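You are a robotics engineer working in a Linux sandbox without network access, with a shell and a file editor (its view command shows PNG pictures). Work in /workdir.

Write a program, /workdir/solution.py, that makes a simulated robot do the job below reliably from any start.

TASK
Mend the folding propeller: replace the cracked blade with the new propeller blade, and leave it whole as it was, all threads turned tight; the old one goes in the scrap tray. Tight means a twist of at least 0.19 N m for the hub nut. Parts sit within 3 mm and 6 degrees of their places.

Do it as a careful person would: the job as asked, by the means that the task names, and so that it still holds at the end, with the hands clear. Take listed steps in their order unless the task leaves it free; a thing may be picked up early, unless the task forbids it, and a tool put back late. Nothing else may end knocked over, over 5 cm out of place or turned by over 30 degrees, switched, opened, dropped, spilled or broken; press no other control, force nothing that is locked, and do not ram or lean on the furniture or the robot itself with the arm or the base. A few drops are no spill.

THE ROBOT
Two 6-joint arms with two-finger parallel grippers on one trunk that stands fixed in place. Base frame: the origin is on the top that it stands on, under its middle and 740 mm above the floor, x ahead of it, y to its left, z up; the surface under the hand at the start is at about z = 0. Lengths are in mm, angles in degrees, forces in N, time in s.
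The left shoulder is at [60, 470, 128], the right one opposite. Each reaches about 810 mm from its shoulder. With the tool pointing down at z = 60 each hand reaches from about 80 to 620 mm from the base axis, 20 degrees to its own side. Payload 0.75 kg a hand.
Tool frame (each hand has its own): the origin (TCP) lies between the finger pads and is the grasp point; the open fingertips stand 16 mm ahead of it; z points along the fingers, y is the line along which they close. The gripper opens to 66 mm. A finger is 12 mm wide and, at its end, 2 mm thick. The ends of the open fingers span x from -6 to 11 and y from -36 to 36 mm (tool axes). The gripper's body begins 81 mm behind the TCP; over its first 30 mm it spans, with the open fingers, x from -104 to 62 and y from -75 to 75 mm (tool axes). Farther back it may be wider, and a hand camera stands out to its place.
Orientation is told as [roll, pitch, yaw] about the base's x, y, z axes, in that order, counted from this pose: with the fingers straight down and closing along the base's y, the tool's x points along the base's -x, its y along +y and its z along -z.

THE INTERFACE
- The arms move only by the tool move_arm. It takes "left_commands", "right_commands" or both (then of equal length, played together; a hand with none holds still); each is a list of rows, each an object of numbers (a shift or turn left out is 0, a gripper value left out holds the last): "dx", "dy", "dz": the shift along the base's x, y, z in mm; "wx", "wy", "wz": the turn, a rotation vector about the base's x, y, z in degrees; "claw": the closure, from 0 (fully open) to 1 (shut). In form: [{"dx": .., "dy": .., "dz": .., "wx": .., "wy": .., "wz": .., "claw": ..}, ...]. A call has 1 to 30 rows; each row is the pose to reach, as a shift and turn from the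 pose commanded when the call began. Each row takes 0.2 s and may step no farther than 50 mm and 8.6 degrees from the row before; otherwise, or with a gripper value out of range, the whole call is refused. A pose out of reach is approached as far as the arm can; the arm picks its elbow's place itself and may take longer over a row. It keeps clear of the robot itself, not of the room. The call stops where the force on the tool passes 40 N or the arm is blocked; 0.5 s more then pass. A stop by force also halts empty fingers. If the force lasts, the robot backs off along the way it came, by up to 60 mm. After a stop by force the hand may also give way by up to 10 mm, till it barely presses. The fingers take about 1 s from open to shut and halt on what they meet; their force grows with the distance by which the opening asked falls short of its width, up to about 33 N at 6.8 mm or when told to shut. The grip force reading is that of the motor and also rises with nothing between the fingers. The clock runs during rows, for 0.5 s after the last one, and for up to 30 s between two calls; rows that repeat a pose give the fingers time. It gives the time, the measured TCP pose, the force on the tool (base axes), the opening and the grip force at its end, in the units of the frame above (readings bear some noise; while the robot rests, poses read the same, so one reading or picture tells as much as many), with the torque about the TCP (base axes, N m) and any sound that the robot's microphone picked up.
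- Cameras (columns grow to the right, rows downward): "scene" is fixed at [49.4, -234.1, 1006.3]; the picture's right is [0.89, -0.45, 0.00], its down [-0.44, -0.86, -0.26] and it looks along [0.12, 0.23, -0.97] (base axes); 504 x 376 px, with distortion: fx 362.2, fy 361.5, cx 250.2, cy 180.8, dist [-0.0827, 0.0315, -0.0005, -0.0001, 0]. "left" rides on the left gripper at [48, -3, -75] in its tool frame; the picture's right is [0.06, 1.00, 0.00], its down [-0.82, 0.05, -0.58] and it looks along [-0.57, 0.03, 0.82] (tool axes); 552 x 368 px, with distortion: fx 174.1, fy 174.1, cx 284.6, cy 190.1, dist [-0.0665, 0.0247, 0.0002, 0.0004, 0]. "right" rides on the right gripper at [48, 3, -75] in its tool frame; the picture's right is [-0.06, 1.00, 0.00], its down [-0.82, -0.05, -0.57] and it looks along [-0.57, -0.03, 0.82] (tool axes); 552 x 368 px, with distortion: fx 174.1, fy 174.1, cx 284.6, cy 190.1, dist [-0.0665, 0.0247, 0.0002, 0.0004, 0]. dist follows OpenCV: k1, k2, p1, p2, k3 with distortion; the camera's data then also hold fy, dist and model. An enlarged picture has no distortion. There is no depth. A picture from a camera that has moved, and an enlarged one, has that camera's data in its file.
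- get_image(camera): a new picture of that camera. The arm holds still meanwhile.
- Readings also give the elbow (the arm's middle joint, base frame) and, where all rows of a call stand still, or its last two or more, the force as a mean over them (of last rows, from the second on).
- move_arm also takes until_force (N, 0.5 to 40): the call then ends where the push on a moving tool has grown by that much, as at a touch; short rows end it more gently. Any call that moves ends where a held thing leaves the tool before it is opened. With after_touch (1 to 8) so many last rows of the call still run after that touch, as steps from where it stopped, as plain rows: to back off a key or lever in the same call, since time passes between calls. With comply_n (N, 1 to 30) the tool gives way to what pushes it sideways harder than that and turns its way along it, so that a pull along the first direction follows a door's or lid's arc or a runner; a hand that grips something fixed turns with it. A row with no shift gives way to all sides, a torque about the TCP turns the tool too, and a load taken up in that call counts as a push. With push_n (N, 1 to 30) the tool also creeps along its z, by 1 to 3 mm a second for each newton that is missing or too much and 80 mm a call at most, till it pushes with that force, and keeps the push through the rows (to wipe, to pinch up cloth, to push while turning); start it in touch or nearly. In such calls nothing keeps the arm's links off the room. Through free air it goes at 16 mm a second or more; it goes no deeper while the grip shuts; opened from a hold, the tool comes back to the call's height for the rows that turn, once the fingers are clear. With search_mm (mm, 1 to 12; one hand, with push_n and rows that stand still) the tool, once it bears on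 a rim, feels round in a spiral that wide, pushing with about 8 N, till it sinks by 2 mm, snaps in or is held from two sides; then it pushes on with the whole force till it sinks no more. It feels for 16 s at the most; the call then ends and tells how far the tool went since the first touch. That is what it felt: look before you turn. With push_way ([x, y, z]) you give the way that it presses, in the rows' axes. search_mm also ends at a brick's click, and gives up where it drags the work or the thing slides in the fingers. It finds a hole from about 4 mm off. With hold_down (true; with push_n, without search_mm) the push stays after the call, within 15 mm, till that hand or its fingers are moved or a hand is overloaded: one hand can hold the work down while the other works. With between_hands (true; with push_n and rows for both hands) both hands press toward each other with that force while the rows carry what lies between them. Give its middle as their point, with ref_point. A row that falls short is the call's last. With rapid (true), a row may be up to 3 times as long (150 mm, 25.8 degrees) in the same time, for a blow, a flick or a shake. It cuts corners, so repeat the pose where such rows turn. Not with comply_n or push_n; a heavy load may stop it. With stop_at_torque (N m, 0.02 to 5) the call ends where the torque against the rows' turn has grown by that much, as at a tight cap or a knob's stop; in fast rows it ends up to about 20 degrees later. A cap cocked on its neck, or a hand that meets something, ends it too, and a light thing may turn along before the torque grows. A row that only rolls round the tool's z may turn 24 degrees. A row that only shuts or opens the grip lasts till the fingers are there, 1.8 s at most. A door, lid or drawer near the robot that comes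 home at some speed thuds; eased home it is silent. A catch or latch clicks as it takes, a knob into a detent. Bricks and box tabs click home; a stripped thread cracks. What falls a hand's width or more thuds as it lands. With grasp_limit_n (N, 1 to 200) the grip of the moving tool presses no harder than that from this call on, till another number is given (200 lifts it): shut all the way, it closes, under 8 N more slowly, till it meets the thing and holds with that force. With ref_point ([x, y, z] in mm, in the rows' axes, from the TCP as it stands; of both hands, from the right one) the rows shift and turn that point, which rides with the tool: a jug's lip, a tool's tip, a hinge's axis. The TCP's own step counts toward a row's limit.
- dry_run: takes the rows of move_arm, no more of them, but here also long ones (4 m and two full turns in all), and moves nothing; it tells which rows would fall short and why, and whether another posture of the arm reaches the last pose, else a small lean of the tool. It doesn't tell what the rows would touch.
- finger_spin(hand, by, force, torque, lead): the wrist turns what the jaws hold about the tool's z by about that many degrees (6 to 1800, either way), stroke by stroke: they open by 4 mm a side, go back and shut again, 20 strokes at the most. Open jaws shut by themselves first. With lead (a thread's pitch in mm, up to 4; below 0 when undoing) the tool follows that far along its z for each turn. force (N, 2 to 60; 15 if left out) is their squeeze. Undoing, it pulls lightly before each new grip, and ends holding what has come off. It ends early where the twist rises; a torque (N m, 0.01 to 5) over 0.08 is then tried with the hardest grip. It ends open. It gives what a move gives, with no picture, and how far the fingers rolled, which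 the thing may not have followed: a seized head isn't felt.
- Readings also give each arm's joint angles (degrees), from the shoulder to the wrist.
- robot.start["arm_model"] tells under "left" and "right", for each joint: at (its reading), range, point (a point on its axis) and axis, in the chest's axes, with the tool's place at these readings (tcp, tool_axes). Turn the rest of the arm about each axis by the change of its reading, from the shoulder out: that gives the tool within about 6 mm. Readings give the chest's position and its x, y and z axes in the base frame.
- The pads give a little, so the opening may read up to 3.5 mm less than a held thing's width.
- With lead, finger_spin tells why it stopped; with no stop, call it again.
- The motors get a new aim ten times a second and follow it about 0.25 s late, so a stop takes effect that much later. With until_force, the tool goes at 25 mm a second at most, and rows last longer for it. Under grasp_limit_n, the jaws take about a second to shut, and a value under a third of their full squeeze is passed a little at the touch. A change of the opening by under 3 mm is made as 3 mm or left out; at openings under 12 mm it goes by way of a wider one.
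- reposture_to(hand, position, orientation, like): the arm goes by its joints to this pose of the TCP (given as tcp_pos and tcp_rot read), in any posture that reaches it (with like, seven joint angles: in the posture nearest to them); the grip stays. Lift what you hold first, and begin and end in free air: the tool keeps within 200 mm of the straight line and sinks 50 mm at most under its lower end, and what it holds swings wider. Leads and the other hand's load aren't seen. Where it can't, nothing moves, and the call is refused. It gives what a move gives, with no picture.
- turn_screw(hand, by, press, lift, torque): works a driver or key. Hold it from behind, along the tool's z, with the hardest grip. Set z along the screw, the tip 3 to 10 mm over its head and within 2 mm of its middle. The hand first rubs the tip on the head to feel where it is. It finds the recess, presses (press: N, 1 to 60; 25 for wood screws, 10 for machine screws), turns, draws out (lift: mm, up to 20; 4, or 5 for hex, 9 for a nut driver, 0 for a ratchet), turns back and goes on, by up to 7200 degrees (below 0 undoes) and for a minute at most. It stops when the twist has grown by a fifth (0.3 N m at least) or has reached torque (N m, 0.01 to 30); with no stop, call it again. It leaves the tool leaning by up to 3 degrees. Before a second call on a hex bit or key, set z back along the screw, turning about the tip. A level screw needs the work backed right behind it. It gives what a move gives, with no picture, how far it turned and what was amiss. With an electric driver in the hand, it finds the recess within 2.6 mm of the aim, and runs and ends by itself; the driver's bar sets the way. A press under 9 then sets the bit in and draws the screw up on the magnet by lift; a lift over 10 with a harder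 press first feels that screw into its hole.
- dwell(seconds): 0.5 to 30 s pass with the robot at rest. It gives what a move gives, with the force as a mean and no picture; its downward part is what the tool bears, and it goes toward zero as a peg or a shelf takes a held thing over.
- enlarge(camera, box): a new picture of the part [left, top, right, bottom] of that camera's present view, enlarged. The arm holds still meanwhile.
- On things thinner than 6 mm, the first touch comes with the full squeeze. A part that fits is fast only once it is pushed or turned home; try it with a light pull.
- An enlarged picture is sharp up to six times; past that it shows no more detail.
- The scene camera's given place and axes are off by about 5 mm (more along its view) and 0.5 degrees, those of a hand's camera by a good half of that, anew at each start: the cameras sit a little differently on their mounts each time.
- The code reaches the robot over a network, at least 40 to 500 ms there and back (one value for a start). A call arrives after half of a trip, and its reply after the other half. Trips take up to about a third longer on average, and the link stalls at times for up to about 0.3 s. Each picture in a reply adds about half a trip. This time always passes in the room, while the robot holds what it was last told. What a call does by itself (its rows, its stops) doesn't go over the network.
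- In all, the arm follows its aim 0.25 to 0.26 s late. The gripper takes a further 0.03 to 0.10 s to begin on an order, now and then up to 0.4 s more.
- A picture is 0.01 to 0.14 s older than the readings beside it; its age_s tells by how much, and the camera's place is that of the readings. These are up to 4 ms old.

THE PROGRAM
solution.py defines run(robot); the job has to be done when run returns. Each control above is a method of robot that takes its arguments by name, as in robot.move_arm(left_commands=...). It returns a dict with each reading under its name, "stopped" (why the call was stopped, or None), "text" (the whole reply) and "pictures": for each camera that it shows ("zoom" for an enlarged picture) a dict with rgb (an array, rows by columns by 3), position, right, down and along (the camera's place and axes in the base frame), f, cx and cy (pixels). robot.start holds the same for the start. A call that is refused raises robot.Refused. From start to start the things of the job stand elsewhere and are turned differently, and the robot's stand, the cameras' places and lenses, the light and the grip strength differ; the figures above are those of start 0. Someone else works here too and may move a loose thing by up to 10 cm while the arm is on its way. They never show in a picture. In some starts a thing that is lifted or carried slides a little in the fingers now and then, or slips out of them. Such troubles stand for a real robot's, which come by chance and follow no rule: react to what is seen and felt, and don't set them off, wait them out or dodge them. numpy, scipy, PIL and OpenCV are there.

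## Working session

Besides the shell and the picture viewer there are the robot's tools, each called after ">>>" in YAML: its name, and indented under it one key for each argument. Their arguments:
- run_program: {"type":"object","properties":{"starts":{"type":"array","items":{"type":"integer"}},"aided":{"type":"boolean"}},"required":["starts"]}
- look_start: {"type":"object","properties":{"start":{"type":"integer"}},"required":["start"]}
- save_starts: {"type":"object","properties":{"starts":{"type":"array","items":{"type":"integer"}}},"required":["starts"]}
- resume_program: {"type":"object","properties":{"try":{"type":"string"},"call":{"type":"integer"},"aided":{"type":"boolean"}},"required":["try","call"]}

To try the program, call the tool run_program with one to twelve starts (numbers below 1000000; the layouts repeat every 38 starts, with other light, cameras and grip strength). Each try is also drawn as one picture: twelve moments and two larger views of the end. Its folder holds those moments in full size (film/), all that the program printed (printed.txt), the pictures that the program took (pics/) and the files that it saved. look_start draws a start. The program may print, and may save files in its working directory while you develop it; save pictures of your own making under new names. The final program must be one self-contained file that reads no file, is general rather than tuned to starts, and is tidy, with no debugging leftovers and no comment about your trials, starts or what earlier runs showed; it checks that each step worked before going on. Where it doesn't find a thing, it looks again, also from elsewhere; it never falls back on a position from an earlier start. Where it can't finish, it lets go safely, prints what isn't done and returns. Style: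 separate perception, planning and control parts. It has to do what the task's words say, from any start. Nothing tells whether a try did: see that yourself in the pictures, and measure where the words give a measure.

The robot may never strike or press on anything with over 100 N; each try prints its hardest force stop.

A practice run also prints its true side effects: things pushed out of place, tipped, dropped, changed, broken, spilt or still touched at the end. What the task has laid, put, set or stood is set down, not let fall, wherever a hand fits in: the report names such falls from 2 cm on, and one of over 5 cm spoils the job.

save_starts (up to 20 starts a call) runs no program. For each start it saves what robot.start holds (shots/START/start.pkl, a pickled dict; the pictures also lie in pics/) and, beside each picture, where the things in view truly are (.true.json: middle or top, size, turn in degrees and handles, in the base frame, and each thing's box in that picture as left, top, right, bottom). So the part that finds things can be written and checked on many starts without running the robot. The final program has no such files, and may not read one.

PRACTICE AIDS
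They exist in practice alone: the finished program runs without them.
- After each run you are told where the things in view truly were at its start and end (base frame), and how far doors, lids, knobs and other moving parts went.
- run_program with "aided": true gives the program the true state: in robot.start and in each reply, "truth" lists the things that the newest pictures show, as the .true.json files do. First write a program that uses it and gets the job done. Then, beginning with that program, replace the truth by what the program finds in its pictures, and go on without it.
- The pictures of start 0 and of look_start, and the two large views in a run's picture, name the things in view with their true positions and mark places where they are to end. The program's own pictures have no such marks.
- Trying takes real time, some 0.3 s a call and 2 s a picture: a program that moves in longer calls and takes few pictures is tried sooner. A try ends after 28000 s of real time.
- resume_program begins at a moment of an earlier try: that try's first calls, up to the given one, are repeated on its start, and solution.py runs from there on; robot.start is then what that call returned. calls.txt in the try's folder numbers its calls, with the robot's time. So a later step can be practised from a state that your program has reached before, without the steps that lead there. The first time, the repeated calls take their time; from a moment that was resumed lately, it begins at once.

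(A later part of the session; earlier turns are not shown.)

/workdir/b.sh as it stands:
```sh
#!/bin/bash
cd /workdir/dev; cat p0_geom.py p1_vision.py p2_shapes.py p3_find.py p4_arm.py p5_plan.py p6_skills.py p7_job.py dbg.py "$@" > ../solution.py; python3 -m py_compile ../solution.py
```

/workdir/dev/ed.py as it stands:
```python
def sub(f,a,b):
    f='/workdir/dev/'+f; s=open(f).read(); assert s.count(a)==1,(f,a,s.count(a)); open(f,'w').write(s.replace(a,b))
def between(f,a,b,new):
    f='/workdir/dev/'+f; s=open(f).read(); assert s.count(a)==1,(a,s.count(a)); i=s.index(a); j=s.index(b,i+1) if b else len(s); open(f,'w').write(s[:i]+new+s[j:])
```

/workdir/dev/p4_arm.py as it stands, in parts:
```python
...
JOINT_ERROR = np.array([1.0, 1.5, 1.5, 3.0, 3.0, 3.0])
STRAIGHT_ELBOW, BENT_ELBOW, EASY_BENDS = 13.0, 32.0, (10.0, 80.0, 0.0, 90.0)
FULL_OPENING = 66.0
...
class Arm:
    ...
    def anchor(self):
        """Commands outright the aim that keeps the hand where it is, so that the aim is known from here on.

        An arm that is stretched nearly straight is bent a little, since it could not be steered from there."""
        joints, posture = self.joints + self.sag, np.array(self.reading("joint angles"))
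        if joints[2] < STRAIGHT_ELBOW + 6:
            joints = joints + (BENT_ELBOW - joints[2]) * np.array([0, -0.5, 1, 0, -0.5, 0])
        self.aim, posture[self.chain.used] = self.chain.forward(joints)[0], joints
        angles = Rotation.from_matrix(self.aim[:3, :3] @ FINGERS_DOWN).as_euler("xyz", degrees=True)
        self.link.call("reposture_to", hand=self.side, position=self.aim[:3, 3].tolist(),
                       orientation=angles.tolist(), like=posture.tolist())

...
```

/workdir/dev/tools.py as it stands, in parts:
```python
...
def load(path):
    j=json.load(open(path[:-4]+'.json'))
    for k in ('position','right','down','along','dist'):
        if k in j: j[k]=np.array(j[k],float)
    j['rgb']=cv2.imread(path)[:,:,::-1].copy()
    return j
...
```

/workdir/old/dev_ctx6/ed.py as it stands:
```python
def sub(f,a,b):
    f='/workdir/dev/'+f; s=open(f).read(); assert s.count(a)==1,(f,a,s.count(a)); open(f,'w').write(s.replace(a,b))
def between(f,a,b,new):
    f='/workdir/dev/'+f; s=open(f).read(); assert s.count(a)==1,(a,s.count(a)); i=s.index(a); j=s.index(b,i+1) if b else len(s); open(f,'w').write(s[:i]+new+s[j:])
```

>>> run_program:
  starts: [20]
  aided: true

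```text
start 20: the program ran to its end; ended at 4 s after 3 calls; force stops 0; side effects: none; picture: runs/031_start20/film.png
truly, at the start (base frame, mm): propeller blade middle [187.0, 342.0, 28.0], turned 17.0 degrees; propeller blade middle [215.0, 153.0, 49.0], turned 90.0 degrees; clamp bar middle [215.0, 50.0, 57.0], turned -90.0 degrees; spinner middle [215.0, 50.0, 85.0], turned -90.0 degrees; cracked blade middle [215.0, -53.0, 49.0], turned -90.0 degrees; scrap tray top [219.0, -286.0, 4.0], turned -105.0 degrees; leaflet middle [468.0, 44.0, 133.0], turned -104.0 degrees; blade rest middle [185.0, 342.0, 12.0], turned -73.0 degrees; parts bin middle [550.0, 390.0, 30.0], turned -90.0 degrees; scrap tray middle [219.0, -286.0, 14.0], turned -105.0 degrees; field case middle [570.0, -380.0, 38.0], turned -90.0 degrees; copper link middle [-20.0, -150.0, 8.0], turned -90.0 degrees
truly, at the end (base frame, mm): propeller blade middle [187.0, 342.0, 28.0], turned 17.0 degrees; propeller blade middle [215.0, 153.0, 49.0], turned 90.0 degrees; clamp bar middle [215.0, 50.0, 57.0], turned -90.0 degrees; spinner middle [215.0, 50.0, 85.0], turned -90.0 degrees; cracked blade middle [215.0, -53.0, 49.0], turned -90.0 degrees; scrap tray top [219.0, -286.0, 4.0], turned -105.0 degrees; leaflet middle [468.0, 44.0, 133.0], turned -104.0 degrees; scrap tray middle [219.0, -286.0, 14.0], turned -105.0 degrees; blade rest middle [185.0, 342.0, 12.0], turned -73.0 degrees; parts bin middle [550.0, 390.0, 30.0], turned -90.0 degrees; field case middle [570.0, -380.0, 38.0], turned -90.0 degrees; copper link middle [-20.0, -150.0, 8.0], turned -90.0 degrees
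(32, array([346., -53., 235.])) [55.5, 51.6, 0.0, 4.3, 0.3, 126.6, 55.4] [349.5, -48.0, 236.2] 1.3 []
(45, array([337., -66., 225.])) [55.5, 36.7, 0.0, 39.1, 0.2, 109.1, 55.2] [343.6, -57.0, 207.3] 2.5 []
moved [52.7, 25.3, 0.0, 58.9, 0.2, 101.1, 52.5] [339.5, -101.8, 205.6] 3.5 ["right joints allow a turn about the tool's z of: [120.0, -220.0]"]
```

```bash
cd /workdir/dev; python3 - <<'E'
from ed import *
sub('p4_arm.py','13.0, 32.0,','13.0, 50.0,')
sub('p4_arm.py','np.array([0, -0.5, 1, 0, -0.5, 0])','np.array([0, -0.56, 1, 0, -0.44, 0])')
sub('p4_arm.py','An arm that is stretched nearly straight is bent a little,','An arm that is stretched nearly straight is bent first,')
E
cd ..; ./b.sh; python3 - <<'E'
import pickle
for k in range(100):
    s=pickle.load(open(f'/workdir/shots/{k}/start.pkl','rb'))
    for side in ('left','right'):
        j=s[side+'_joint angles']
        if j[3]<32 or j[5]>118: print(k,side,j,s[side+'_tcp_pos'])
E
```

```text
20 right [55.5, 48.0, 0.0, 11.0, 0.1, 122.5, 55.3] [351.7, -46.0, 239.4]
26 right [54.9, 37.9, 0.0, 29.0, 0.0, 114.0, 54.8] [350.0, -57.8, 246.6]
29 right [54.8, 37.0, 0.0, 30.6, 0.1, 113.3, 54.7] [349.2, -58.9, 246.7]
41 right [61.8, 32.7, 0.0, 31.2, 0.0, 116.9, 61.7] [286.3, -47.9, 280.7]
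48 left [55.3, 44.1, 0.0, 17.3, 0.1, 119.5, 55.1] [351.3, 48.9, 245.7]
71 left [54.7, 36.6, 0.0, 31.3, 0.0, 112.9, 54.6] [349.8, 60.4, 247.0]
76 left [54.8, 37.2, 0.0, 29.6, 0.0, 113.5, 54.7] [350.3, 58.8, 249.8]
86 left [54.8, 37.8, 0.0, 29.3, 0.1, 113.9, 54.7] [350.0, 57.8, 245.8]
88 right [55.3, 43.5, 0.0, 18.3, 0.2, 119.0, 55.1] [350.8, -49.4, 246.4]
```

>>> run_program:
  starts: [20,35,38,39,40,42,44,45,46,47,49,50]
  aided: true

```text
start 20: the program ran to its end; ended at 682 s after 490 calls; force stops 0; side effects: none; picture: runs/032_start20/film.png
truly, at the start (base frame, mm): propeller blade middle [187.0, 342.0, 28.0], turned 17.0 degrees; propeller blade middle [215.0, 153.0, 49.0], turned 90.0 degrees; clamp bar middle [215.0, 50.0, 57.0], turned -90.0 degrees; spinner middle [215.0, 50.0, 85.0], turned -90.0 degrees; cracked blade middle [215.0, -53.0, 49.0], turned -90.0 degrees; scrap tray top [219.0, -286.0, 4.0], turned -105.0 degrees; leaflet middle [468.0, 44.0, 133.0], turned -104.0 degrees; blade rest middle [185.0, 342.0, 12.0], turned -73.0 degrees; parts bin middle [550.0, 390.0, 30.0], turned -90.0 degrees; scrap tray middle [219.0, -286.0, 14.0], turned -105.0 degrees; field case middle [570.0, -380.0, 38.0], turned -90.0 degrees; copper link middle [-20.0, -150.0, 8.0], turned -90.0 degrees
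truly, at the end (base frame, mm): propeller blade middle [215.0, -53.0, 49.0], turned -90.0 degrees; propeller blade middle [215.0, 153.0, 49.0], turned 90.0 degrees; clamp bar middle [215.0, 50.0, 57.0], turned -90.0 degrees; spinner middle [215.0, 50.0, 85.0], turned -90.0 degrees; cracked blade middle [220.0, -281.0, 8.0], turned -15.0 degrees; scrap tray top [219.0, -286.0, 4.0], turned -105.0 degrees; blade rest middle [185.0, 342.0, 12.0], turned -73.0 degrees; parts bin middle [550.0, 390.0, 30.0], turned -90.0 degrees; scrap tray middle [219.0, -286.0, 14.0], turned -105.0 degrees; parts bin middle [550.0, 560.0, 30.0], turned -90.0 degrees; field case middle [570.0, -380.0, 38.0], turned -90.0 degrees
Could not fit the clamp bar: the left arm did not get there: stopped in row 5 (left hand): the held thing left the tool; the commanded pose is now the measured one.
The propeller is mended.

start 35: the program ran to its end; ended at 607 s after 492 calls; force stops 0; side effects: none; picture: runs/032_start35/film.png
truly, at the start (base frame, mm): propeller blade middle [277.0, 416.0, 28.0], turned 8.0 degrees; propeller blade middle [215.0, 203.0, 49.0], turned 90.0 degrees; clamp bar middle [215.0, 100.0, 57.0], turned -90.0 degrees; spinner middle [215.0, 100.0, 85.0], turned -90.0 degrees; cracked blade middle [215.0, -3.0, 49.0], turned -90.0 degrees; scrap tray top [313.0, -246.0, 4.0], turned -110.0 degrees; field case middle [570.0, -330.0, 38.0], turned -90.0 degrees; scrap tray middle [313.0, -246.0, 14.0], turned -110.0 degrees; blade rest middle [275.0, 416.0, 12.0], turned -82.0 degrees; leaflet middle [560.0, 94.0, 133.0], turned -102.0 degrees; parts bin middle [550.0, 440.0, 30.0], turned -90.0 degrees
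truly, at the end (base frame, mm): propeller blade middle [215.0, -2.0, 49.0], turned -90.0 degrees; propeller blade middle [215.0, 203.0, 49.0], turned 90.0 degrees; clamp bar middle [215.0, 100.0, 57.0], turned -90.0 degrees; spinner middle [215.0, 100.0, 85.0], turned -90.0 degrees; cracked blade middle [310.0, -244.0, 8.0], turned -21.0 degrees; scrap tray top [313.0, -246.0, 4.0], turned -110.0 degrees; blade rest middle [275.0, 416.0, 12.0], turned -82.0 degrees; parts bin middle [550.0, 440.0, 30.0], turned -90.0 degrees; scrap tray middle [313.0, -246.0, 14.0], turned -110.0 degrees; parts bin middle [550.0, 610.0, 30.0], turned -90.0 degrees; field case middle [570.0, -330.0, 38.0], turned -90.0 degrees
Could not fit the new blade: the new blade is not on its seat.
The propeller is mended.

start 38: the program ran to its end; ended at 735 s after 461 calls; force stops 0; side effects: none; picture: runs/032_start38/film.png
truly, at the start (base frame, mm): propeller blade middle [175.0, 293.0, 28.0], turned 37.0 degrees; propeller blade middle [215.0, 53.0, 49.0], turned 90.0 degrees; clamp bar middle [215.0, -50.0, 57.0], turned -90.0 degrees; spinner middle [215.0, -50.0, 85.0], turned -90.0 degrees; cracked blade middle [215.0, -153.0, 49.0], turned -90.0 degrees; scrap tray top [170.0, -275.0, 4.0], turned -95.0 degrees; scrap tray middle [170.0, -275.0, 14.0], turned -95.0 degrees; leaflet middle [545.0, -91.0, 133.0], turned -92.0 degrees; blade rest middle [173.0, 292.0, 12.0], turned -53.0 degrees; parts bin middle [550.0, 290.0, 30.0], turned -90.0 degrees; copper link middle [-20.0, -250.0, 8.0], turned -90.0 degrees; field case middle [570.0, -480.0, 38.0], turned -90.0 degrees
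truly, at the end (base frame, mm): propeller blade middle [215.0, -153.0, 49.0], turned -90.0 degrees; propeller blade middle [215.0, 53.0, 49.0], turned 90.0 degrees; clamp bar middle [215.0, -51.0, 57.0], turned -91.0 degrees; hub nut middle [215.0, -50.0, 69.0], turned -42.0 degrees; spinner middle [215.0, -50.0, 85.0], turned -75.0 degrees; cracked blade middle [168.0, -273.0, 8.0], turned 174.0 degrees; scrap tray top [170.0, -275.0, 4.0], turned -95.0 degrees; field case middle [570.0, -480.0, 38.0], turned -90.0 degrees; parts bin middle [550.0, 460.0, 30.0], turned -90.0 degrees; scrap tray middle [170.0, -275.0, 14.0], turned -95.0 degrees; blade rest middle [173.0, 292.0, 12.0], turned -53.0 degrees; parts bin middle [550.0, 290.0, 30.0], turned -90.0 degrees
The propeller is mended.

start 39: the program ran to its end; ended at 669 s after 401 calls; force stops 0; side effects: none; picture: runs/032_start39/film.png
truly, at the start (base frame, mm): propeller blade middle [172.0, 288.0, 28.0], turned 32.0 degrees; propeller blade middle [165.0, 103.0, 49.0], turned 90.0 degrees; clamp bar middle [165.0, 0.0, 57.0], turned -90.0 degrees; spinner middle [165.0, 0.0, 85.0], turned -90.0 degrees; cracked blade middle [165.0, -103.0, 49.0], turned -90.0 degrees; scrap tray top [130.0, -250.0, 4.0], turned -111.0 degrees; leaflet middle [482.0, -15.0, 133.0], turned -94.0 degrees; blade rest middle [170.0, 288.0, 12.0], turned -58.0 degrees; scrap tray middle [130.0, -250.0, 14.0], turned -111.0 degrees; parts bin middle [500.0, 340.0, 30.0], turned -90.0 degrees; field case middle [520.0, -430.0, 38.0], turned -90.0 degrees
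truly, at the end (base frame, mm): propeller blade middle [165.0, -103.0, 49.0], turned -90.0 degrees; propeller blade middle [165.0, 103.0, 49.0], turned 90.0 degrees; clamp bar middle [165.0, 0.0, 57.0], turned -90.0 degrees; spinner middle [165.0, 0.0, 85.0], turned -180.0 degrees; cracked blade middle [130.0, -251.0, 8.0], turned -21.0 degrees; scrap tray top [130.0, -250.0, 4.0], turned -111.0 degrees; parts bin middle [500.0, 510.0, 30.0], turned -90.0 degrees; field case middle [520.0, -430.0, 38.0], turned -90.0 degrees; parts bin middle [500.0, 340.0, 30.0], turned -90.0 degrees; blade rest middle [170.0, 288.0, 12.0], turned -58.0 degrees; scrap tray middle [130.0, -250.0, 14.0], turned -111.0 degrees
The propeller is mended.

start 40: the program ran to its end; ended at 650 s after 460 calls; force stops 0; side effects: none; picture: runs/032_start40/film.png
truly, at the start (base frame, mm): propeller blade middle [115.0, 266.0, 28.0], turned 25.0 degrees; propeller blade middle [165.0, 103.0, 49.0], turned 90.0 degrees; clamp bar middle [165.0, 0.0, 57.0], turned -90.0 degrees; spinner middle [165.0, 0.0, 85.0], turned -90.0 degrees; cracked blade middle [165.0, -103.0, 49.0], turned -90.0 degrees; scrap tray top [143.0, -276.0, 4.0], turned -93.0 degrees; leaflet middle [516.0, -18.0, 133.0], turned -99.0 degrees; blade rest middle [113.0, 265.0, 12.0], turned -65.0 degrees; parts bin middle [500.0, 340.0, 30.0], turned -90.0 degrees; scrap tray middle [143.0, -276.0, 14.0], turned -93.0 degrees; field case middle [520.0, -430.0, 38.0], turned -90.0 degrees
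truly, at the end (base frame, mm): propeller blade middle [165.0, -103.0, 49.0], turned -90.0 degrees; propeller blade middle [165.0, 103.0, 49.0], turned 90.0 degrees; clamp bar middle [165.0, 0.0, 57.0], turned -90.0 degrees; spinner middle [165.0, 0.0, 85.0], turned -91.0 degrees; cracked blade middle [144.0, -275.0, 8.0], turned 177.0 degrees; scrap tray top [143.0, -276.0, 4.0], turned -93.0 degrees; field case middle [520.0, -430.0, 38.0], turned -90.0 degrees; parts bin middle [500.0, 510.0, 30.0], turned -90.0 degrees; parts bin middle [500.0, 340.0, 30.0], turned -90.0 degrees; scrap tray middle [143.0, -276.0, 14.0], turned -93.0 degrees; blade rest middle [113.0, 265.0, 12.0], turned -65.0 degrees
Could not put the cracked blade in the scrap tray: the right arm did not get there: stopped in row 6 (right hand): the held thing left the tool; the commanded pose is now the measured one.
The propeller is mended.

start 42: the program ran to its end; ended at 509 s after 381 calls; force stops 0; side effects: none; picture: runs/032_start42/film.png
truly, at the start (base frame, mm): propeller blade middle [288.0, 428.0, 28.0], turned 15.0 degrees; propeller blade middle [215.0, 203.0, 49.0], turned 90.0 degrees; clamp bar middle [215.0, 100.0, 57.0], turned -90.0 degrees; spinner middle [215.0, 100.0, 85.0], turned -90.0 degrees; cracked blade middle [215.0, -3.0, 49.0], turned -90.0 degrees; scrap tray top [227.0, -221.0, 4.0], turned -127.0 degrees; field case middle [570.0, -330.0, 38.0], turned -90.0 degrees; scrap tray middle [227.0, -221.0, 14.0], turned -127.0 degrees; blade rest middle [286.0, 427.0, 12.0], turned -75.0 degrees; leaflet middle [497.0, 100.0, 133.0], turned -99.0 degrees
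truly, at the end (base frame, mm): propeller blade middle [215.0, -2.0, 49.0], turned -90.0 degrees; propeller blade middle [215.0, 203.0, 49.0], turned 90.0 degrees; clamp bar middle [216.0, 100.0, 57.0], turned -90.0 degrees; spinner middle [215.0, 100.0, 85.0], turned -89.0 degrees; cracked blade middle [229.0, -219.0, 8.0], turned -38.0 degrees; scrap tray top [227.0, -221.0, 4.0], turned -127.0 degrees; blade rest middle [286.0, 427.0, 12.0], turned -75.0 degrees; parts bin middle [550.0, 440.0, 30.0], turned -90.0 degrees; field case middle [570.0, -330.0, 38.0], turned -90.0 degrees; parts bin middle [550.0, 610.0, 30.0], turned -90.0 degrees; scrap tray middle [227.0, -221.0, 14.0], turned -127.0 degrees; leaflet middle [497.0, 100.0, 133.0], turned -99.0 degrees
The propeller is mended.

start 44: the program ran to its end; ended at 543 s after 397 calls; force stops 0; side effects: none; picture: runs/032_start44/film.png
truly, at the start (base frame, mm): propeller blade middle [254.0, 351.0, 28.0], turned 16.0 degrees; propeller blade middle [165.0, 203.0, 49.0], turned 90.0 degrees; clamp bar middle [165.0, 100.0, 57.0], turned -90.0 degrees; spinner middle [165.0, 100.0, 85.0], turned -90.0 degrees; cracked blade middle [165.0, -3.0, 49.0], turned -90.0 degrees; scrap tray top [254.0, -230.0, 4.0], turned -79.0 degrees; field case middle [520.0, -330.0, 38.0], turned -90.0 degrees; blade rest middle [252.0, 350.0, 12.0], turned -74.0 degrees; scrap tray middle [254.0, -230.0, 14.0], turned -79.0 degrees; leaflet middle [505.0, 80.0, 133.0], turned -87.0 degrees; parts bin middle [500.0, 440.0, 30.0], turned -90.0 degrees
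truly, at the end (base frame, mm): propeller blade middle [165.0, -3.0, 49.0], turned -90.0 degrees; propeller blade middle [165.0, 203.0, 49.0], turned 90.0 degrees; clamp bar middle [165.0, 100.0, 57.0], turned -90.0 degrees; spinner middle [165.0, 100.0, 85.0], turned -90.0 degrees; cracked blade middle [253.0, -229.0, 8.0], turned 11.0 degrees; scrap tray top [254.0, -230.0, 4.0], turned -79.0 degrees; parts bin middle [500.0, 440.0, 30.0], turned -90.0 degrees; blade rest middle [252.0, 350.0, 12.0], turned -74.0 degrees; field case middle [520.0, -330.0, 38.0], turned -90.0 degrees; parts bin middle [500.0, 610.0, 30.0], turned -90.0 degrees; scrap tray middle [254.0, -230.0, 14.0], turned -79.0 degrees
The propeller is mended.

start 45: the program ran to its end; ended at 795 s after 570 calls; force stops 0; side effects: none; picture: runs/032_start45/film.png
truly, at the start (base frame, mm): propeller blade middle [181.0, 297.0, 28.0], turned 26.0 degrees; propeller blade middle [215.0, 103.0, 49.0], turned 90.0 degrees; clamp bar middle [215.0, 0.0, 57.0], turned -90.0 degrees; spinner middle [215.0, 0.0, 85.0], turned -90.0 degrees; cracked blade middle [215.0, -103.0, 49.0], turned -90.0 degrees; scrap tray top [293.0, -344.0, 4.0], turned -75.0 degrees; leaflet middle [517.0, 2.0, 133.0], turned -98.0 degrees; scrap tray middle [293.0, -344.0, 14.0], turned -75.0 degrees; blade rest middle [179.0, 297.0, 12.0], turned -64.0 degrees; parts bin middle [550.0, 340.0, 30.0], turned -90.0 degrees; copper link middle [-20.0, -200.0, 8.0], turned -90.0 degrees; field case middle [570.0, -430.0, 38.0], turned -90.0 degrees
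truly, at the end (base frame, mm): propeller blade middle [215.0, -103.0, 49.0], turned -90.0 degrees; propeller blade middle [215.0, 103.0, 49.0], turned 90.0 degrees; clamp bar middle [215.0, 0.0, 57.0], turned -91.0 degrees; spinner middle [215.0, 0.0, 85.0], turned -90.0 degrees; cracked blade middle [295.0, -338.0, 8.0], turned 16.0 degrees; scrap tray top [293.0, -344.0, 4.0], turned -75.0 degrees; scrap tray middle [293.0, -344.0, 14.0], turned -75.0 degrees; field case middle [570.0, -430.0, 38.0], turned -90.0 degrees; parts bin middle [550.0, 510.0, 30.0], turned -90.0 degrees; blade rest middle [179.0, 297.0, 12.0], turned -64.0 degrees; parts bin middle [550.0, 340.0, 30.0], turned -90.0 degrees
Could not take the clamp bar off: the left arm did not get there: stopped in row 4 (left hand): the held thing left the tool; the commanded pose is now the measured one.
Could not fit the new blade: the new blade does not go down to its seat.
The propeller is mended.

start 46: the program ran to its end; ended at 310 s after 209 calls; force stops 0; side effects: none; picture: runs/032_start46/film.png
truly, at the start (base frame, mm): propeller blade middle [102.0, 305.0, 28.0], turned 17.0 degrees; propeller blade middle [115.0, 103.0, 49.0], turned 90.0 degrees; clamp bar middle [115.0, 0.0, 57.0], turned -90.0 degrees; spinner middle [115.0, 0.0, 85.0], turned -90.0 degrees; cracked blade middle [115.0, -103.0, 49.0], turned -90.0 degrees; scrap tray top [231.0, 6.0, 4.0], turned -167.0 degrees; field case middle [470.0, -430.0, 38.0], turned -90.0 degrees; blade rest middle [101.0, 304.0, 12.0], turned -73.0 degrees; parts bin middle [450.0, 340.0, 30.0], turned -90.0 degrees; leaflet middle [452.0, 7.0, 133.0], turned -81.0 degrees; scrap tray middle [231.0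, 6.0, 14.0], turned -167.0 degrees; parts bin middle [450.0, 510.0, 30.0], turned -90.0 degrees
truly, at the end (base frame, mm): propeller blade middle [102.0, 305.0, 28.0], turned 17.0 degrees; propeller blade middle [115.0, 103.0, 49.0], turned 90.0 degrees; clamp bar middle [115.0, 0.0, 58.0], turned -90.0 degrees; hub nut middle [277.0, 212.0, 8.0], turned 169.0 degrees; spinner middle [204.0, 177.0, 23.0], turned -88.0 degrees; cracked blade middle [115.0, -103.0, 49.0], turned -90.0 degrees; scrap tray top [231.0, 6.0, 4.0], turned -167.0 degrees; field case middle [470.0, -430.0, 38.0], turned -90.0 degrees; parts bin middle [450.0, 510.0, 30.0], turned -90.0 degrees; parts bin middle [450.0, 340.0, 30.0], turned -90.0 degrees; blade rest middle [101.0, 304.0, 12.0], turned -73.0 degrees
Could not take the clamp bar off: the clamp bar is not in the fingers.
Could not take the clamp bar off: the clamp bar is not in the fingers.
Could not take the clamp bar off: the clamp bar is not in the fingers.
Could not take the clamp bar off: the clamp bar is not in the fingers.
Could not take the clamp bar off: the clamp bar is not in the fingers.
Not done: take the clamp bar off; put the cracked blade in the scrap tray; fit the new blade; keep the good blade in its place; fit the clamp bar; start the hub nut; turn the hub nut tight; press the spinner on.

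start 47: the program ran to its end; ended at 759 s after 478 calls; force stops 0; side effects: none; picture: runs/032_start47/film.png
truly, at the start (base frame, mm): propeller blade middle [202.0, 305.0, 28.0], turned -34.0 degrees; propeller blade middle [215.0, 103.0, 49.0], turned 90.0 degrees; clamp bar middle [215.0, 0.0, 57.0], turned -90.0 degrees; spinner middle [215.0, 0.0, 85.0], turned -90.0 degrees; cracked blade middle [215.0, -103.0, 49.0], turned -90.0 degrees; scrap tray top [246.0, -296.0, 4.0], turned -101.0 degrees; leaflet middle [516.0, -3.0, 133.0], turned -83.0 degrees; blade rest middle [200.0, 306.0, 12.0], turned -124.0 degrees; scrap tray middle [246.0, -296.0, 14.0], turned -101.0 degrees; parts bin middle [550.0, 340.0, 30.0], turned -90.0 degrees; copper link middle [-20.0, -200.0, 8.0], turned -90.0 degrees
truly, at the end (base frame, mm): propeller blade middle [215.0, -103.0, 49.0], turned -90.0 degrees; propeller blade middle [215.0, 103.0, 49.0], turned 90.0 degrees; clamp bar middle [216.0, -1.0, 57.0], turned -90.0 degrees; spinner middle [215.0, 0.0, 85.0], turned -90.0 degrees; cracked blade middle [248.0, -291.0, 8.0], turned -12.0 degrees; scrap tray top [247.0, -296.0, 4.0], turned -101.0 degrees; scrap tray middle [247.0, -296.0, 14.0], turned -101.0 degrees; blade rest middle [200.0, 306.0, 12.0], turned -124.0 degrees; field case middle [570.0, -430.0, 38.0], turned -90.0 degrees; parts bin middle [550.0, 510.0, 30.0], turned -90.0 degrees; parts bin middle [550.0, 340.0, 30.0], turned -90.0 degrees
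Could not take the clamp bar off: the left arm did not get there: stopped in row 13 (left hand): the held thing left the tool; the commanded pose is now the measured one.
The propeller is mended.

start 49: the program ran to its end; ended at 723 s after 408 calls; force stops 0; side effects: none; picture: runs/032_start49/film.png
truly, at the start (base frame, mm): propeller blade middle [132.0, 295.0, 28.0], turned -5.0 degrees; propeller blade middle [165.0, 103.0, 49.0], turned 90.0 degrees; clamp bar middle [165.0, 0.0, 57.0], turned -90.0 degrees; spinner middle [165.0, 0.0, 85.0], turned -90.0 degrees; cracked blade middle [165.0, -103.0, 49.0], turned -90.0 degrees; scrap tray top [189.0, -308.0, 4.0], turned -94.0 degrees; leaflet middle [438.0, -3.0, 133.0], turned -102.0 degrees; scrap tray middle [189.0, -308.0, 14.0], turned -94.0 degrees; blade rest middle [131.0, 295.0, 12.0], turned -95.0 degrees; parts bin middle [500.0, 340.0, 30.0], turned -90.0 degrees; field case middle [520.0, -430.0, 38.0], turned -90.0 degrees
truly, at the end (base frame, mm): propeller blade middle [165.0, -103.0, 49.0], turned -90.0 degrees; propeller blade middle [165.0, 103.0, 49.0], turned 90.0 degrees; clamp bar middle [166.0, 0.0, 57.0], turned -90.0 degrees; spinner middle [165.0, 0.0, 85.0], turned -90.0 degrees; cracked blade middle [188.0, -303.0, 8.0], turned -4.0 degrees; scrap tray top [189.0, -307.0, 4.0], turned -94.0 degrees; field case middle [520.0, -430.0, 38.0], turned -90.0 degrees; parts bin middle [500.0, 510.0, 30.0], turned -90.0 degrees; scrap tray middle [189.0, -307.0, 14.0], turned -94.0 degrees; parts bin middle [500.0, 340.0, 30.0], turned -90.0 degrees; blade rest middle [131.0, 295.0, 12.0], turned -95.0 degrees
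The propeller is mended.

start 50: the program ran to its end; ended at 671 s after 408 calls; force stops 0; side effects: none; picture: runs/032_start50/film.png
truly, at the start (base frame, mm): propeller blade middle [305.0, 370.0, 28.0], turned -11.0 degrees; propeller blade middle [215.0, 153.0, 49.0], turned 90.0 degrees; clamp bar middle [215.0, 50.0, 57.0], turned -90.0 degrees; spinner middle [215.0, 50.0, 85.0], turned -90.0 degrees; cracked blade middle [215.0, -53.0, 49.0], turned -90.0 degrees; scrap tray top [178.0, -285.0, 4.0], turned -94.0 degrees; leaflet middle [468.0, 54.0, 133.0], turned -82.0 degrees; blade rest middle [303.0, 370.0, 12.0], turned -101.0 degrees; parts bin middle [550.0, 390.0, 30.0], turned -90.0 degrees; scrap tray middle [178.0, -285.0, 14.0], turned -94.0 degrees; field case middle [570.0, -380.0, 38.0], turned -90.0 degrees; copper link middle [-20.0, -150.0, 8.0], turned -90.0 degrees; parts bin middle [550.0, 560.0, 30.0], turned -90.0 degrees
truly, at the end (base frame, mm): propeller blade middle [215.0, -53.0, 49.0], turned -90.0 degrees; propeller blade middle [215.0, 153.0, 49.0], turned 90.0 degrees; clamp bar middle [215.0, 50.0, 57.0], turned -90.0 degrees; hub nut middle [215.0, 50.0, 69.0], turned -142.0 degrees; spinner middle [86.0, 14.0, 23.0], turned -89.0 degrees; cracked blade middle [178.0, -282.0, 8.0], turned 175.0 degrees; scrap tray top [178.0, -285.0, 4.0], turned -94.0 degrees; blade rest middle [303.0, 370.0, 12.0], turned -101.0 degrees; parts bin middle [550.0, 390.0, 30.0], turned -90.0 degrees; parts bin middle [550.0, 560.0, 30.0], turned -90.0 degrees; field case middle [570.0, -380.0, 38.0], turned -90.0 degrees; scrap tray middle [178.0, -285.0, 14.0], turned -94.0 degrees
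Could not press the spinner on: the left arm did not get there: out of reach.
Could not press the spinner on: the left arm did not get there: out of reach.
Could not press the spinner on: the left arm did not get there: out of reach.
Could not press the spinner on: the left arm did not get there: out of reach.
Could not press the spinner on: the left arm did not get there: out of reach.
Not done: press the spinner on.
```

```bash
cd /workdir; F='truth \(spin\|crack\|leaf\|parts\|field\|scrap\|copper\|hub\|prop\|blade\)\|  fit \['; grep -v "$F" runs/032_start46/log.txt | awk '/take the clamp bar/{f=1} f' | cut -c1-200 | head -40; grep "parking\|grip " runs/032_start46/log.txt
```

```text
#105 ===== take the clamp bar off 180.80
#105 grip clamp bar left [ 3.  0. 18.  0.  0.  0.] [116.81  -7.13  53.     0.     0.   -90.17] 15.00
#108 bearing [ 0.25 -0.3  -0.36  0.12 -0.03  0.07] 0.86 705 [0.07 0.16 0.28 0.17 0.12 0.05]
#111 bearing [-0.29  0.14 -0.26 -0.24  0.04 -0.04] 0.84 1003 [0.03 0.08 0.09 0.11 0.05 0.04]
#117 shut on clamp bar left [119.07  -9.51  71.54   0.37   0.   -89.85] F [2.1, -2.5, -1.0] T [0.05, 0.07, -0.02] w 7.50 g 33.00 t 196.20
#117 TROUBLE the clamp bar is not in the fingers 196.20
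#117    truth clamp bar [115.0, 0.0, 58.0] -90.00 0
#124 bearing [ 0.51 -0.07  0.8   0.21 -0.01  0.02] 0.88 553 [0.08 0.18 0.33 0.18 0.15 0.05]
#126 bearing [-0.7   0.52  0.24 -0.29 -0.17  0.01] 0.87 786 [0.04 0.1  0.14 0.14 0.08 0.04]
#126 seat clamp bar (np.float64(53.0), np.float64(59.0), np.float64(65.0), np.float64(71.0), np.float64(77.0), np.float64(83.0)) [-0.07  0.12 52.63  0.24 -0.06  0.1 ] 0.97 329
#126 on stand [-0.07  0.13 -0.38  0.46 -0.05  0.1 ]
#126 grip clamp bar left [ 3.  0. 18.  0.  0.  0.] [116.81  -7.13  53.     0.     0.   -90.17] 15.00
#129 bearing [ 0.16 -0.36 -1.86  0.44  0.14 -0.04] 0.86 706 [0.07 0.16 0.27 0.16 0.11 0.05]
#132 bearing [-0.01  0.2   1.12 -0.33  0.02  0.08] 0.84 1012 [0.03 0.09 0.09 0.11 0.05 0.04]
#138 shut on clamp bar left [119.11  -9.27  69.74   0.41   0.23 -89.88] F [3.1, -5.9, -0.2] T [0.37, -0.01, -0.02] w 7.50 g 33.40 t 220.40
#138 TROUBLE the clamp bar is not in the fingers 220.40
#138    truth clamp bar [115.0, 0.0, 58.0] -90.00 0
#145 bearing [ 0.34 -0.11 -0.11  0.16  0.05  0.03] 0.88 550 [0.08 0.18 0.33 0.17 0.15 0.05]
#147 bearing [-0.84  0.31  0.11 -0.18 -0.22  0.01] 0.85 766 [0.04 0.1  0.13 0.14 0.08 0.04]
#147 seat clamp bar (np.float64(53.0), np.float64(59.0), np.float64(65.0), np.float64(71.0), np.float64(77.0), np.float64(83.0)) [-0.39  0.09 52.62  0.17 -0.25  0.08] 0.96 325
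#147 on stand [-0.49  0.15 -0.35  0.46  0.42  0.08]
#147 grip clamp bar left [ 3.  0. 18.  0.  0.  0.] [116.81  -7.13  53.     0.     0.   -90.17] 15.00
#150 bearing [ 0.9  -0.65 -0.27  0.23  0.41  0.  ] 0.87 712 [0.07 0.15 0.27 0.16 0.12 0.05]
#153 bearing [-0.01  0.37  0.21 -0.18  0.08 -0.11] 0.82 985 [0.03 0.1  0.1  0.13 0.05 0.04]
#161 shut on clamp bar left [119.37 -11.24  71.6    0.39  -0.15 -90.4 ] F [1.4, 7.9, 0.8] T [-0.49, 0.0, -0.07] w 7.50 g 33.10 t 246.40
#161 TROUBLE the clamp bar is not in the fingers 246.40
#161    truth clamp bar [115.0, 0.0, 58.0] -90.00 0
#168 bearing [ 0.27 -0.29  0.31  0.07 -0.25  0.12] 0.88 552 [0.08 0.17 0.33 0.17 0.15 0.05]
#170 bearing [-0.8   0.41  0.02 -0.16 -0.22 -0.01] 0.86 776 [0.04 0.11 0.14 0.14 0.08 0.04]
#170 seat clamp bar (np.float64(53.0), np.float64(59.0), np.float64(65.0), np.float64(71.0), np.float64(77.0), np.float64(83.0)) [-0.34  0.05 52.48  0.15 -0.55  0.05] 0.95 325
#170 on stand [-0.42  0.12 -0.46  0.48 -0.02  0.06]
#170 grip clamp bar left [ 3.  0. 18.  0.  0.  0.] [116.81  -7.13  53.     0.     0.   -90.17] 15.00
#173 bearing [ 0.8  -0.21 -0.34  0.21  0.38 -0.01] 0.88 716 [0.07 0.16 0.28 0.16 0.12 0.05]
#176 bearing [-0.03 -0.09  0.12 -0.12  0.11 -0.06] 0.82 983 [0.03 0.1  0.1  0.12 0.05 0.04]
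#183 shut on clamp bar left [119.66  -9.97  70.25   0.17  -0.14 -90.36] F [0.7, 10.0, -0.1] T [-0.64, 0.01, -0.04] w 7.50 g 33.40 t 271.70
#183 TROUBLE the clamp bar is not in the fingers 271.70
#183    truth clamp bar [115.0, 0.0, 58.0] -90.00 0
#190 bearing [-0.22  0.04 -0.05  0.12 -0.28  0.01] 0.88 554 [0.08 0.18 0.33 0.17 0.15 0.05]
#192 bearing [-0.83  0.5   0.41 -0.29 -0.21  0.  ] 0.86 782 [0.04 0.11 0.14 0.15 0.08 0.04]
#192 seat clamp bar (np.float64(53.0), np.float64(59.0), np.float64(65.0), np.float64(71.0), np.float64(77.0), np.float64(83.0)) [-0.39  0.1  52.76  0.16 -0.14  0.05] 0.97 330
#22 grip spinner left [ 2.5  0.  26.   0.   0.   0. ] [116.81  -7.13  62.     0.     0.   -90.17] 15.00
#38 parking spinner [ 90.   180.     0.     0.     0.   -90.09] [207.34 172.6 ] 12.25
#46 grip hub nut left [ 1.   0.  19.5  0.   0.   0. ] [116.81  -7.13  62.     0.     0.   -90.17] 15.00
#97 parking hub nut [165.   220.     0.     0.     0.   -90.16] [282.46 212.38] 14.83
#105 grip clamp bar left [ 3.  0. 18.  0.  0.  0.] [116.81  -7.13  53.     0.     0.   -90.17] 15.00
#126 grip clamp bar left [ 3.  0. 18.  0.  0.  0.] [116.81  -7.13  53.     0.     0.   -90.17] 15.00
#147 grip clamp bar left [ 3.  0. 18.  0.  0.  0.] [116.81  -7.13  53.     0.     0.   -90.17] 15.00
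#170 grip clamp bar left [ 3.  0. 18.  0.  0.  0.] [116.81  -7.13  53.     0.     0.   -90.17] 15.00
#192 grip clamp bar left [ 3.  0. 18.  0.  0.  0.] [116.81  -7.13  53.     0.     0.   -90.17] 15.00
```

```bash
cd /workdir; F='truth \(clamp\|crack\|leaf\|parts\|field\|scrap\|copper\|hub\|prop\|blade\)\|  fit \['; grep -v "$F" runs/032_start50/log.txt | awk '/parking spinner/{print} /press the spinner/{f=1} f' | cut -c1-200 | head -50;  python3 - <<'E'
import pickle,glob
for d in ['runs/032_start50']:
  R=pickle.load(open(d+'/rec.pkl','rb'))
  for i,(n,k,r) in enumerate(R):
    if 'out of reach' in r['text']:
        print(d,i,[l for l in r['text'].split('\n') if 'out of reach' in l])
        s='left' if 'left_commands' in k else 'right'
        print('    ',r.get(s+'_joint angles'),r.get(s+'_tcp_pos'),r.get(s+'_tcp_rot'))
E
```

```text
#36 parking spinner [-90.     0.     0.     0.     0.   -90.05] [119.05  49.49] 4.50
#373 ===== press the spinner on 613.20
#373 grip spinner left [ 2.5  0.  26.   0.   0.   0. ] [118.49  48.51  -0.84  -0.13  -0.18 -89.25] 0.00
#376 find spinner [0.71, 0.52, 0.49]
#376    truth spinner [86.0, 14.0, 23.0] -89.00 0
#376 grip spinner left [ 2.5  0.  26.   0.   0.   0. ] [  79.39   14.62   -0.78    0.58   -0.01 -179.25] 129.36
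#379 TROUBLE the left arm did not get there: out of reach 627.60
#379    truth spinner [86.0, 14.0, 23.0] -89.00 0
#382 grip spinner left [ 2.5  0.  26.   0.   0.   0. ] [  79.39   14.62   -0.78    0.58   -0.01 -179.25] 129.36
#385 TROUBLE the left arm did not get there: out of reach 635.10
#385    truth spinner [86.0, 14.0, 23.0] -89.00 0
#388 grip spinner left [ 2.5  0.  26.   0.   0.   0. ] [  79.39   14.62   -0.78    0.58   -0.01 -179.25] 129.36
#391 TROUBLE the left arm did not get there: out of reach 642.70
#391    truth spinner [86.0, 14.0, 23.0] -89.00 0
#394 grip spinner left [ 2.5  0.  26.   0.   0.   0. ] [  79.39   14.62   -0.78    0.58   -0.01 -179.25] 129.36
#397 TROUBLE the left arm did not get there: out of reach 650.30
#397    truth spinner [86.0, 14.0, 23.0] -89.00 0
#400 grip spinner left [ 2.5  0.  26.   0.   0.   0. ] [  79.39   14.62   -0.78    0.58   -0.01 -179.25] 129.36
#403 TROUBLE the left arm did not get there: out of reach 658.10
#403    truth spinner [86.0, 14.0, 23.0] -89.00 0
runs/032_start50 378 ["left hand out of reach, approached as far as the arm can: row 23 (row 23: the arm would meet the robot's body; short by 8.0 mm and 0.0 degrees)"]
     [86.4, 20.6, 0.0, 82.2, 2.1, 76.4, -90.9] [81.2, 13.9, 121.7] [0.8, -2.1, -176.7]
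runs/032_start50 384 ["left hand out of reach, approached as far as the arm can: row 2 (row 2: the arm would meet the robot's body; short by 6.0 mm and 0.0 degrees)"]
     [86.4, 20.8, 0.0, 82.2, 2.2, 76.2, -90.8] [81.0, 12.6, 120.8] [0.9, -2.2, -176.7]
runs/032_start50 390 ["left hand out of reach, approached as far as the arm can: row 2 (row 2: the arm would meet the robot's body; short by 11.0 mm and 0.0 degrees)"]
     [86.5, 20.8, 0.0, 81.4, 2.2, 77.0, -90.8] [80.5, 11.9, 124.1] [0.8, -2.2, -176.8]
runs/032_start50 396 ["left hand out of reach, approached as far as the arm can: row 3 (row 3: the arm would meet the robot's body; short by 13.0 mm and 0.0 degrees)"]
     [86.2, 21.3, 0.0, 82.4, 2.2, 75.6, -91.0] [82.8, 11.8, 115.6] [0.8, -2.2, -176.6]
runs/032_start50 402 ["left hand out of reach, approached as far as the arm can: row 2 (row 2: the arm would meet the robot's body; short by 10.0 mm and 0.0 degrees)"]
     [86.3, 21.1, 0.0, 81.3, 2.2, 76.8, -90.7] [82.1, 11.2, 122.0] [0.8, -2.2, -176.4]
```

```bash
cd /workdir; head -60 runs/032_start46/log.txt | cut -c1-200; ls runs/032_start46/v1[01]*png; cd dev; python3 pic.py 032_start46:111; cat pic.py
```

```text
#0 ===== look the propeller over 0.00
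#11 find stand [0.76, 0.43, 0.38] [116.81  -7.13   6.18  -0.52  -0.68  -0.17] 0.66 512
#14 mount [ 2.11 -0.33 -1.96  0.05 -0.29  0.01] 0.71 228
#14 find stand [0.69, 0.28, 0.0] [94.27 26.07  8.62  4.46  1.98  1.09] 0.73 579
#14 bearing [ 13.98 -18.98  -0.57  -4.59  -2.09  -1.17] 0.63 630 [0.1  0.18 0.32 0.17 0.18 0.05]
#14 bearing [-0.02  0.04  0.02 -0.01 -0.01  0.  ] 0.63 631 [0.1  0.17 0.33 0.17 0.18 0.05]
#15 blemish 0 0.00
#16 blemish 1 0.13
#20 mount [-1.07 -1.77 -1.18  0.24 -0.22 -0.76] 0.57 184
#20 find stand [0.69, -1.0, -1.0] [118.58  -1.8    5.63  -0.39  -2.67  -2.63] 0.77 586
#20 bearing [ 4.07 -6.67 -5.36  0.46  2.73  2.47] 0.67 645 [0.09 0.14 0.29 0.15 0.16 0.05]
#20 bearing [ 0.02 -0.01 -0.01  0.    0.01  0.  ] 0.67 645 [0.09 0.14 0.29 0.15 0.16 0.05]
#21 blemish 0 0.00
#22 blemish 1 0.09
#22 ===== take the spinner off 30.70
#22 grip spinner left [ 2.5  0.  26.   0.   0.   0. ] [116.81  -7.13  62.     0.     0.   -90.17] 15.00
#25 bearing [-0.62 -0.68  1.52 -0.18 -0.07  0.07] 0.67 550 [0.07 0.16 0.3  0.16 0.13 0.05]
#28 bearing [ 0.01  0.32 -0.15 -0.2   0.05 -0.03] 0.62 765 [0.04 0.09 0.12 0.11 0.06 0.04]
#35 heard: pop
#35 shut on spinner left [118.4   -8.93  87.44  -0.02   0.53 -90.08] F [1.4, 5.1, -0.4] T [-0.32, -0.15, -0.01] w 34.80 g 33.00 t 46.70
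#36 lifted left [116.84  -9.78 117.21  -0.17   1.13 -90.24] F [0.2, 0.2, -7.8] T [-0.28, -0.09, -0.07] w 34.80 g 32.30 t 50.00
#38    unsure [ 0.36 -2.38  0.59  0.27 -0.26  0.  ] 0.51 0.53
#38 load spinner [ 1.91 -2.37 26.17  0.11 -0.6   0.09] [ 0.35 -2.37  0.71  0.14 -0.07  0.  ] 0.50 125 [0.06 0.05 0.19 0.18 0.27 0.3 ]
#38    truth spinner [113.0, -1.0, 116.0] -89.00 1
#38 bearing [-0.26 -0.66  1.39  0.17 -0.03 -0.07] 0.88 667 [0.05 0.1  0.14 0.13 0.07 0.04]
#38 parking spinner [ 90.   180.     0.     0.     0.   -90.09] [207.34 172.6 ] 12.25
#41 load spinner [ 1.82 -2.37 26.1   0.01 -1.3   0.09] [-0.09 -0.   -0.06 -0.1  -0.7  -0.  ] 0.85 217 [0.04 0.03 0.14 0.12 0.28 0.76]
#41    truth spinner [206.0, 179.0, 44.0] -89.00 0
#43 down left [209.87 168.76  29.98   0.22   0.86 -90.02] F [-2.2, 3.3, 27.4] T [0.49, 0.18, 0.03] w 34.80 g 33.00 t 60.50
#46 ===== take the hub nut off 64.40
#46 grip hub nut left [ 1.   0.  19.5  0.   0.   0. ] [116.81  -7.13  62.     0.     0.   -90.17] 15.00
#50 bearing [ 0.22  0.92 -1.24 -0.28 -0.01  0.1 ] 0.74 917 [0.03 0.09 0.1  0.12 0.05 0.04]
#53 bearing [ 0.1  -0.85  0.22  0.17  0.08 -0.01] 0.65 769 [0.03 0.08 0.08 0.1  0.05 0.03]
#53 seat hub nut (np.float64(62.0),) [-0.04  0.12 62.16 -0.02  0.09 -0.  ] 0.43 159
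#57 strokes left [116.35  -6.61  81.47   0.05   0.32 -89.48] F [0.2, 4.3, -3.5] T [-0.27, -0.07, -0.08] w 35.40 g 0.00 t 83.10
#59 bearing [-0.09 -0.32  0.06  0.28  0.03 -0.51] 0.63 690 [0.04 0.09 0.09 0.11 0.05 0.04]
#59 seat hub nut (np.float64(63.15370621371815),) [-0.    0.   62.96  0.17  0.08  0.  ] 0.42 154
#61 strokes left [116.26  -6.03  79.13   0.03   0.6  -89.88] F [-0.4, 2.6, -4.5] T [-0.26, -0.11, -0.01] w 35.40 g 0.00 t 92.30
#63 bearing [ 0.11  0.37  0.1  -0.08 -0.07  0.12] 0.61 665 [0.04 0.08 0.09 0.11 0.05 0.04]
#63 seat hub nut (np.float64(63.94935464622556),) [-0.05  0.04 63.82  0.01  0.14  0.  ] 0.40 148
#66 strokes left [115.6   -7.39  81.84   0.     0.24 -89.56] F [0.8, -2.9, -3.0] T [-0.28, -0.07, -0.02] w 35.10 g 0.10 t 102.50
#68 bearing [-0.01  0.42 -0.07 -0.09  0.02 -0.18] 0.63 689 [0.04 0.09 0.09 0.11 0.05 0.04]
#68 seat hub nut (np.float64(64.8159772527491),) [-0.06  0.02 64.67 -0.14  0.16 -0.  ] 0.39 144
#70 strokes left [115.68  -6.97  83.27  -0.02   0.26 -89.56] F [-0.1, 0.1, -2.5] T [-0.07, -0.04, 0.03] w 35.70 g 0.00 t 112.10
#72 bearing [ 0.   -0.32  0.12 -0.07 -0.02  0.18] 0.64 701 [0.04 0.08 0.09 0.11 0.05 0.04]
#72 seat hub nut (np.float64(65.65990556421993),) [-0.04  0.02 65.76 -0.08  0.1  -0.  ] 0.42 152
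#74 strokes left [116.17  -7.28  84.47   0.1    0.27 -89.69] F [0.6, -8.7, 0.5] T [0.24, -0.04, -0.02] w 35.40 g 0.00 t 121.20
#76 bearing [ 0.01  0.   -0.09 -0.06 -0.03  0.06] 0.64 704 [0.04 0.09 0.09 0.11 0.05 0.04]
#76 seat hub nut (np.float64(66.75505779650183),) [-0.06  0.05 66.69 -0.14  0.09 -0.  ] 0.41 150
#78 strokes left [116.05  -6.6   86.21   0.02   0.39 -89.85] F [-0.8, 5.5, -3.5] T [-0.26, -0.03, -0.02] w 35.10 g 0.10 t 130.90
#80 bearing [ 0.01 -0.12 -0.23 -0.03 -0.01 -0.14] 0.67 728 [0.04 0.09 0.09 0.11 0.05 0.04]
#80 seat hub nut (np.float64(67.68024073623059),) [-0.07  0.03 67.66 -0.17  0.12 -0.  ] 0.40 145
#82 strokes left [116.09  -7.84  87.08   0.02   0.06 -89.98] F [-0.5, -3.0, 0.2] T [0.13, -0.01, 0.03] w 35.70 g 0.10 t 140.40
#84 bearing [-0.17  0.03  0.36  0.1   0.02  0.2 ] 0.65 727 [0.04 0.09 0.09 0.11 0.05 0.04]
#84 seat hub nut (np.float64(68.65592414068809),) [-0.04  0.07 68.7  -0.09  0.04 -0.  ] 0.38 138
#86 strokes left [115.49  -7.1   87.73   0.2    0.17 -89.68] F [0.4, -3.4, -1.2] T [-0.15, -0.02, -0.02] w 35.70 g 0.10 t 149.90
#88 bearing [ 0.21  0.03 -0.14 -0.01  0.08 -0.11] 0.65 716 [0.04 0.09 0.09 0.11 0.05 0.04]
#88 seat hub nut (np.float64(69.1),) [-0.07  0.   69.38 -0.07  0.15 -0.  ] 0.38 138
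#90 strokes left [116.23  -8.48  90.4    0.11  -0.14 -89.9 ] F [0.0, -0.6, -1.3] T [-0.25, -0.12, -0.02] w 36.00 g 0.00 t 159.20
#92 bearing [-0.2  -0.01 -0.12 -0.02 -0.01  0.09] 0.68 768 [0.04 0.08 0.09 0.11 0.05 0.04]
runs/032_start46/v100_load.png
runs/032_start46/v108_bearing.png
runs/032_start46/v111_bearing.png
import pickle,sys,cv2,numpy as np
out=[]
for a in sys.argv[1:]:
    D,n=a.split(':'); R=pickle.load(open(f'/workdir/runs/{D}/rec.pkl','rb'))
    for n in n.split(','):
        for k,v in R[int(n)][2]['pictures'].items():
            im=cv2.imdecode(np.frombuffer(v['rgb'],np.uint8),1)[:,:,::-1]; c=np.zeros((376,560,3),np.uint8); c[:im.shape[0],:im.shape[1]]=im[:376,:560]
            cv2.putText(c,f'{D} {n} {k}',(3,14),0,0.5,(0,255,255),1); out.append(c)
while len(out)%3: out.append(np.zeros_like(out[0]))
cv2.imwrite('/tmp/m.png',np.vstack([np.hstack(out[i:i+3]) for i in range(0,len(out),3)]))
```

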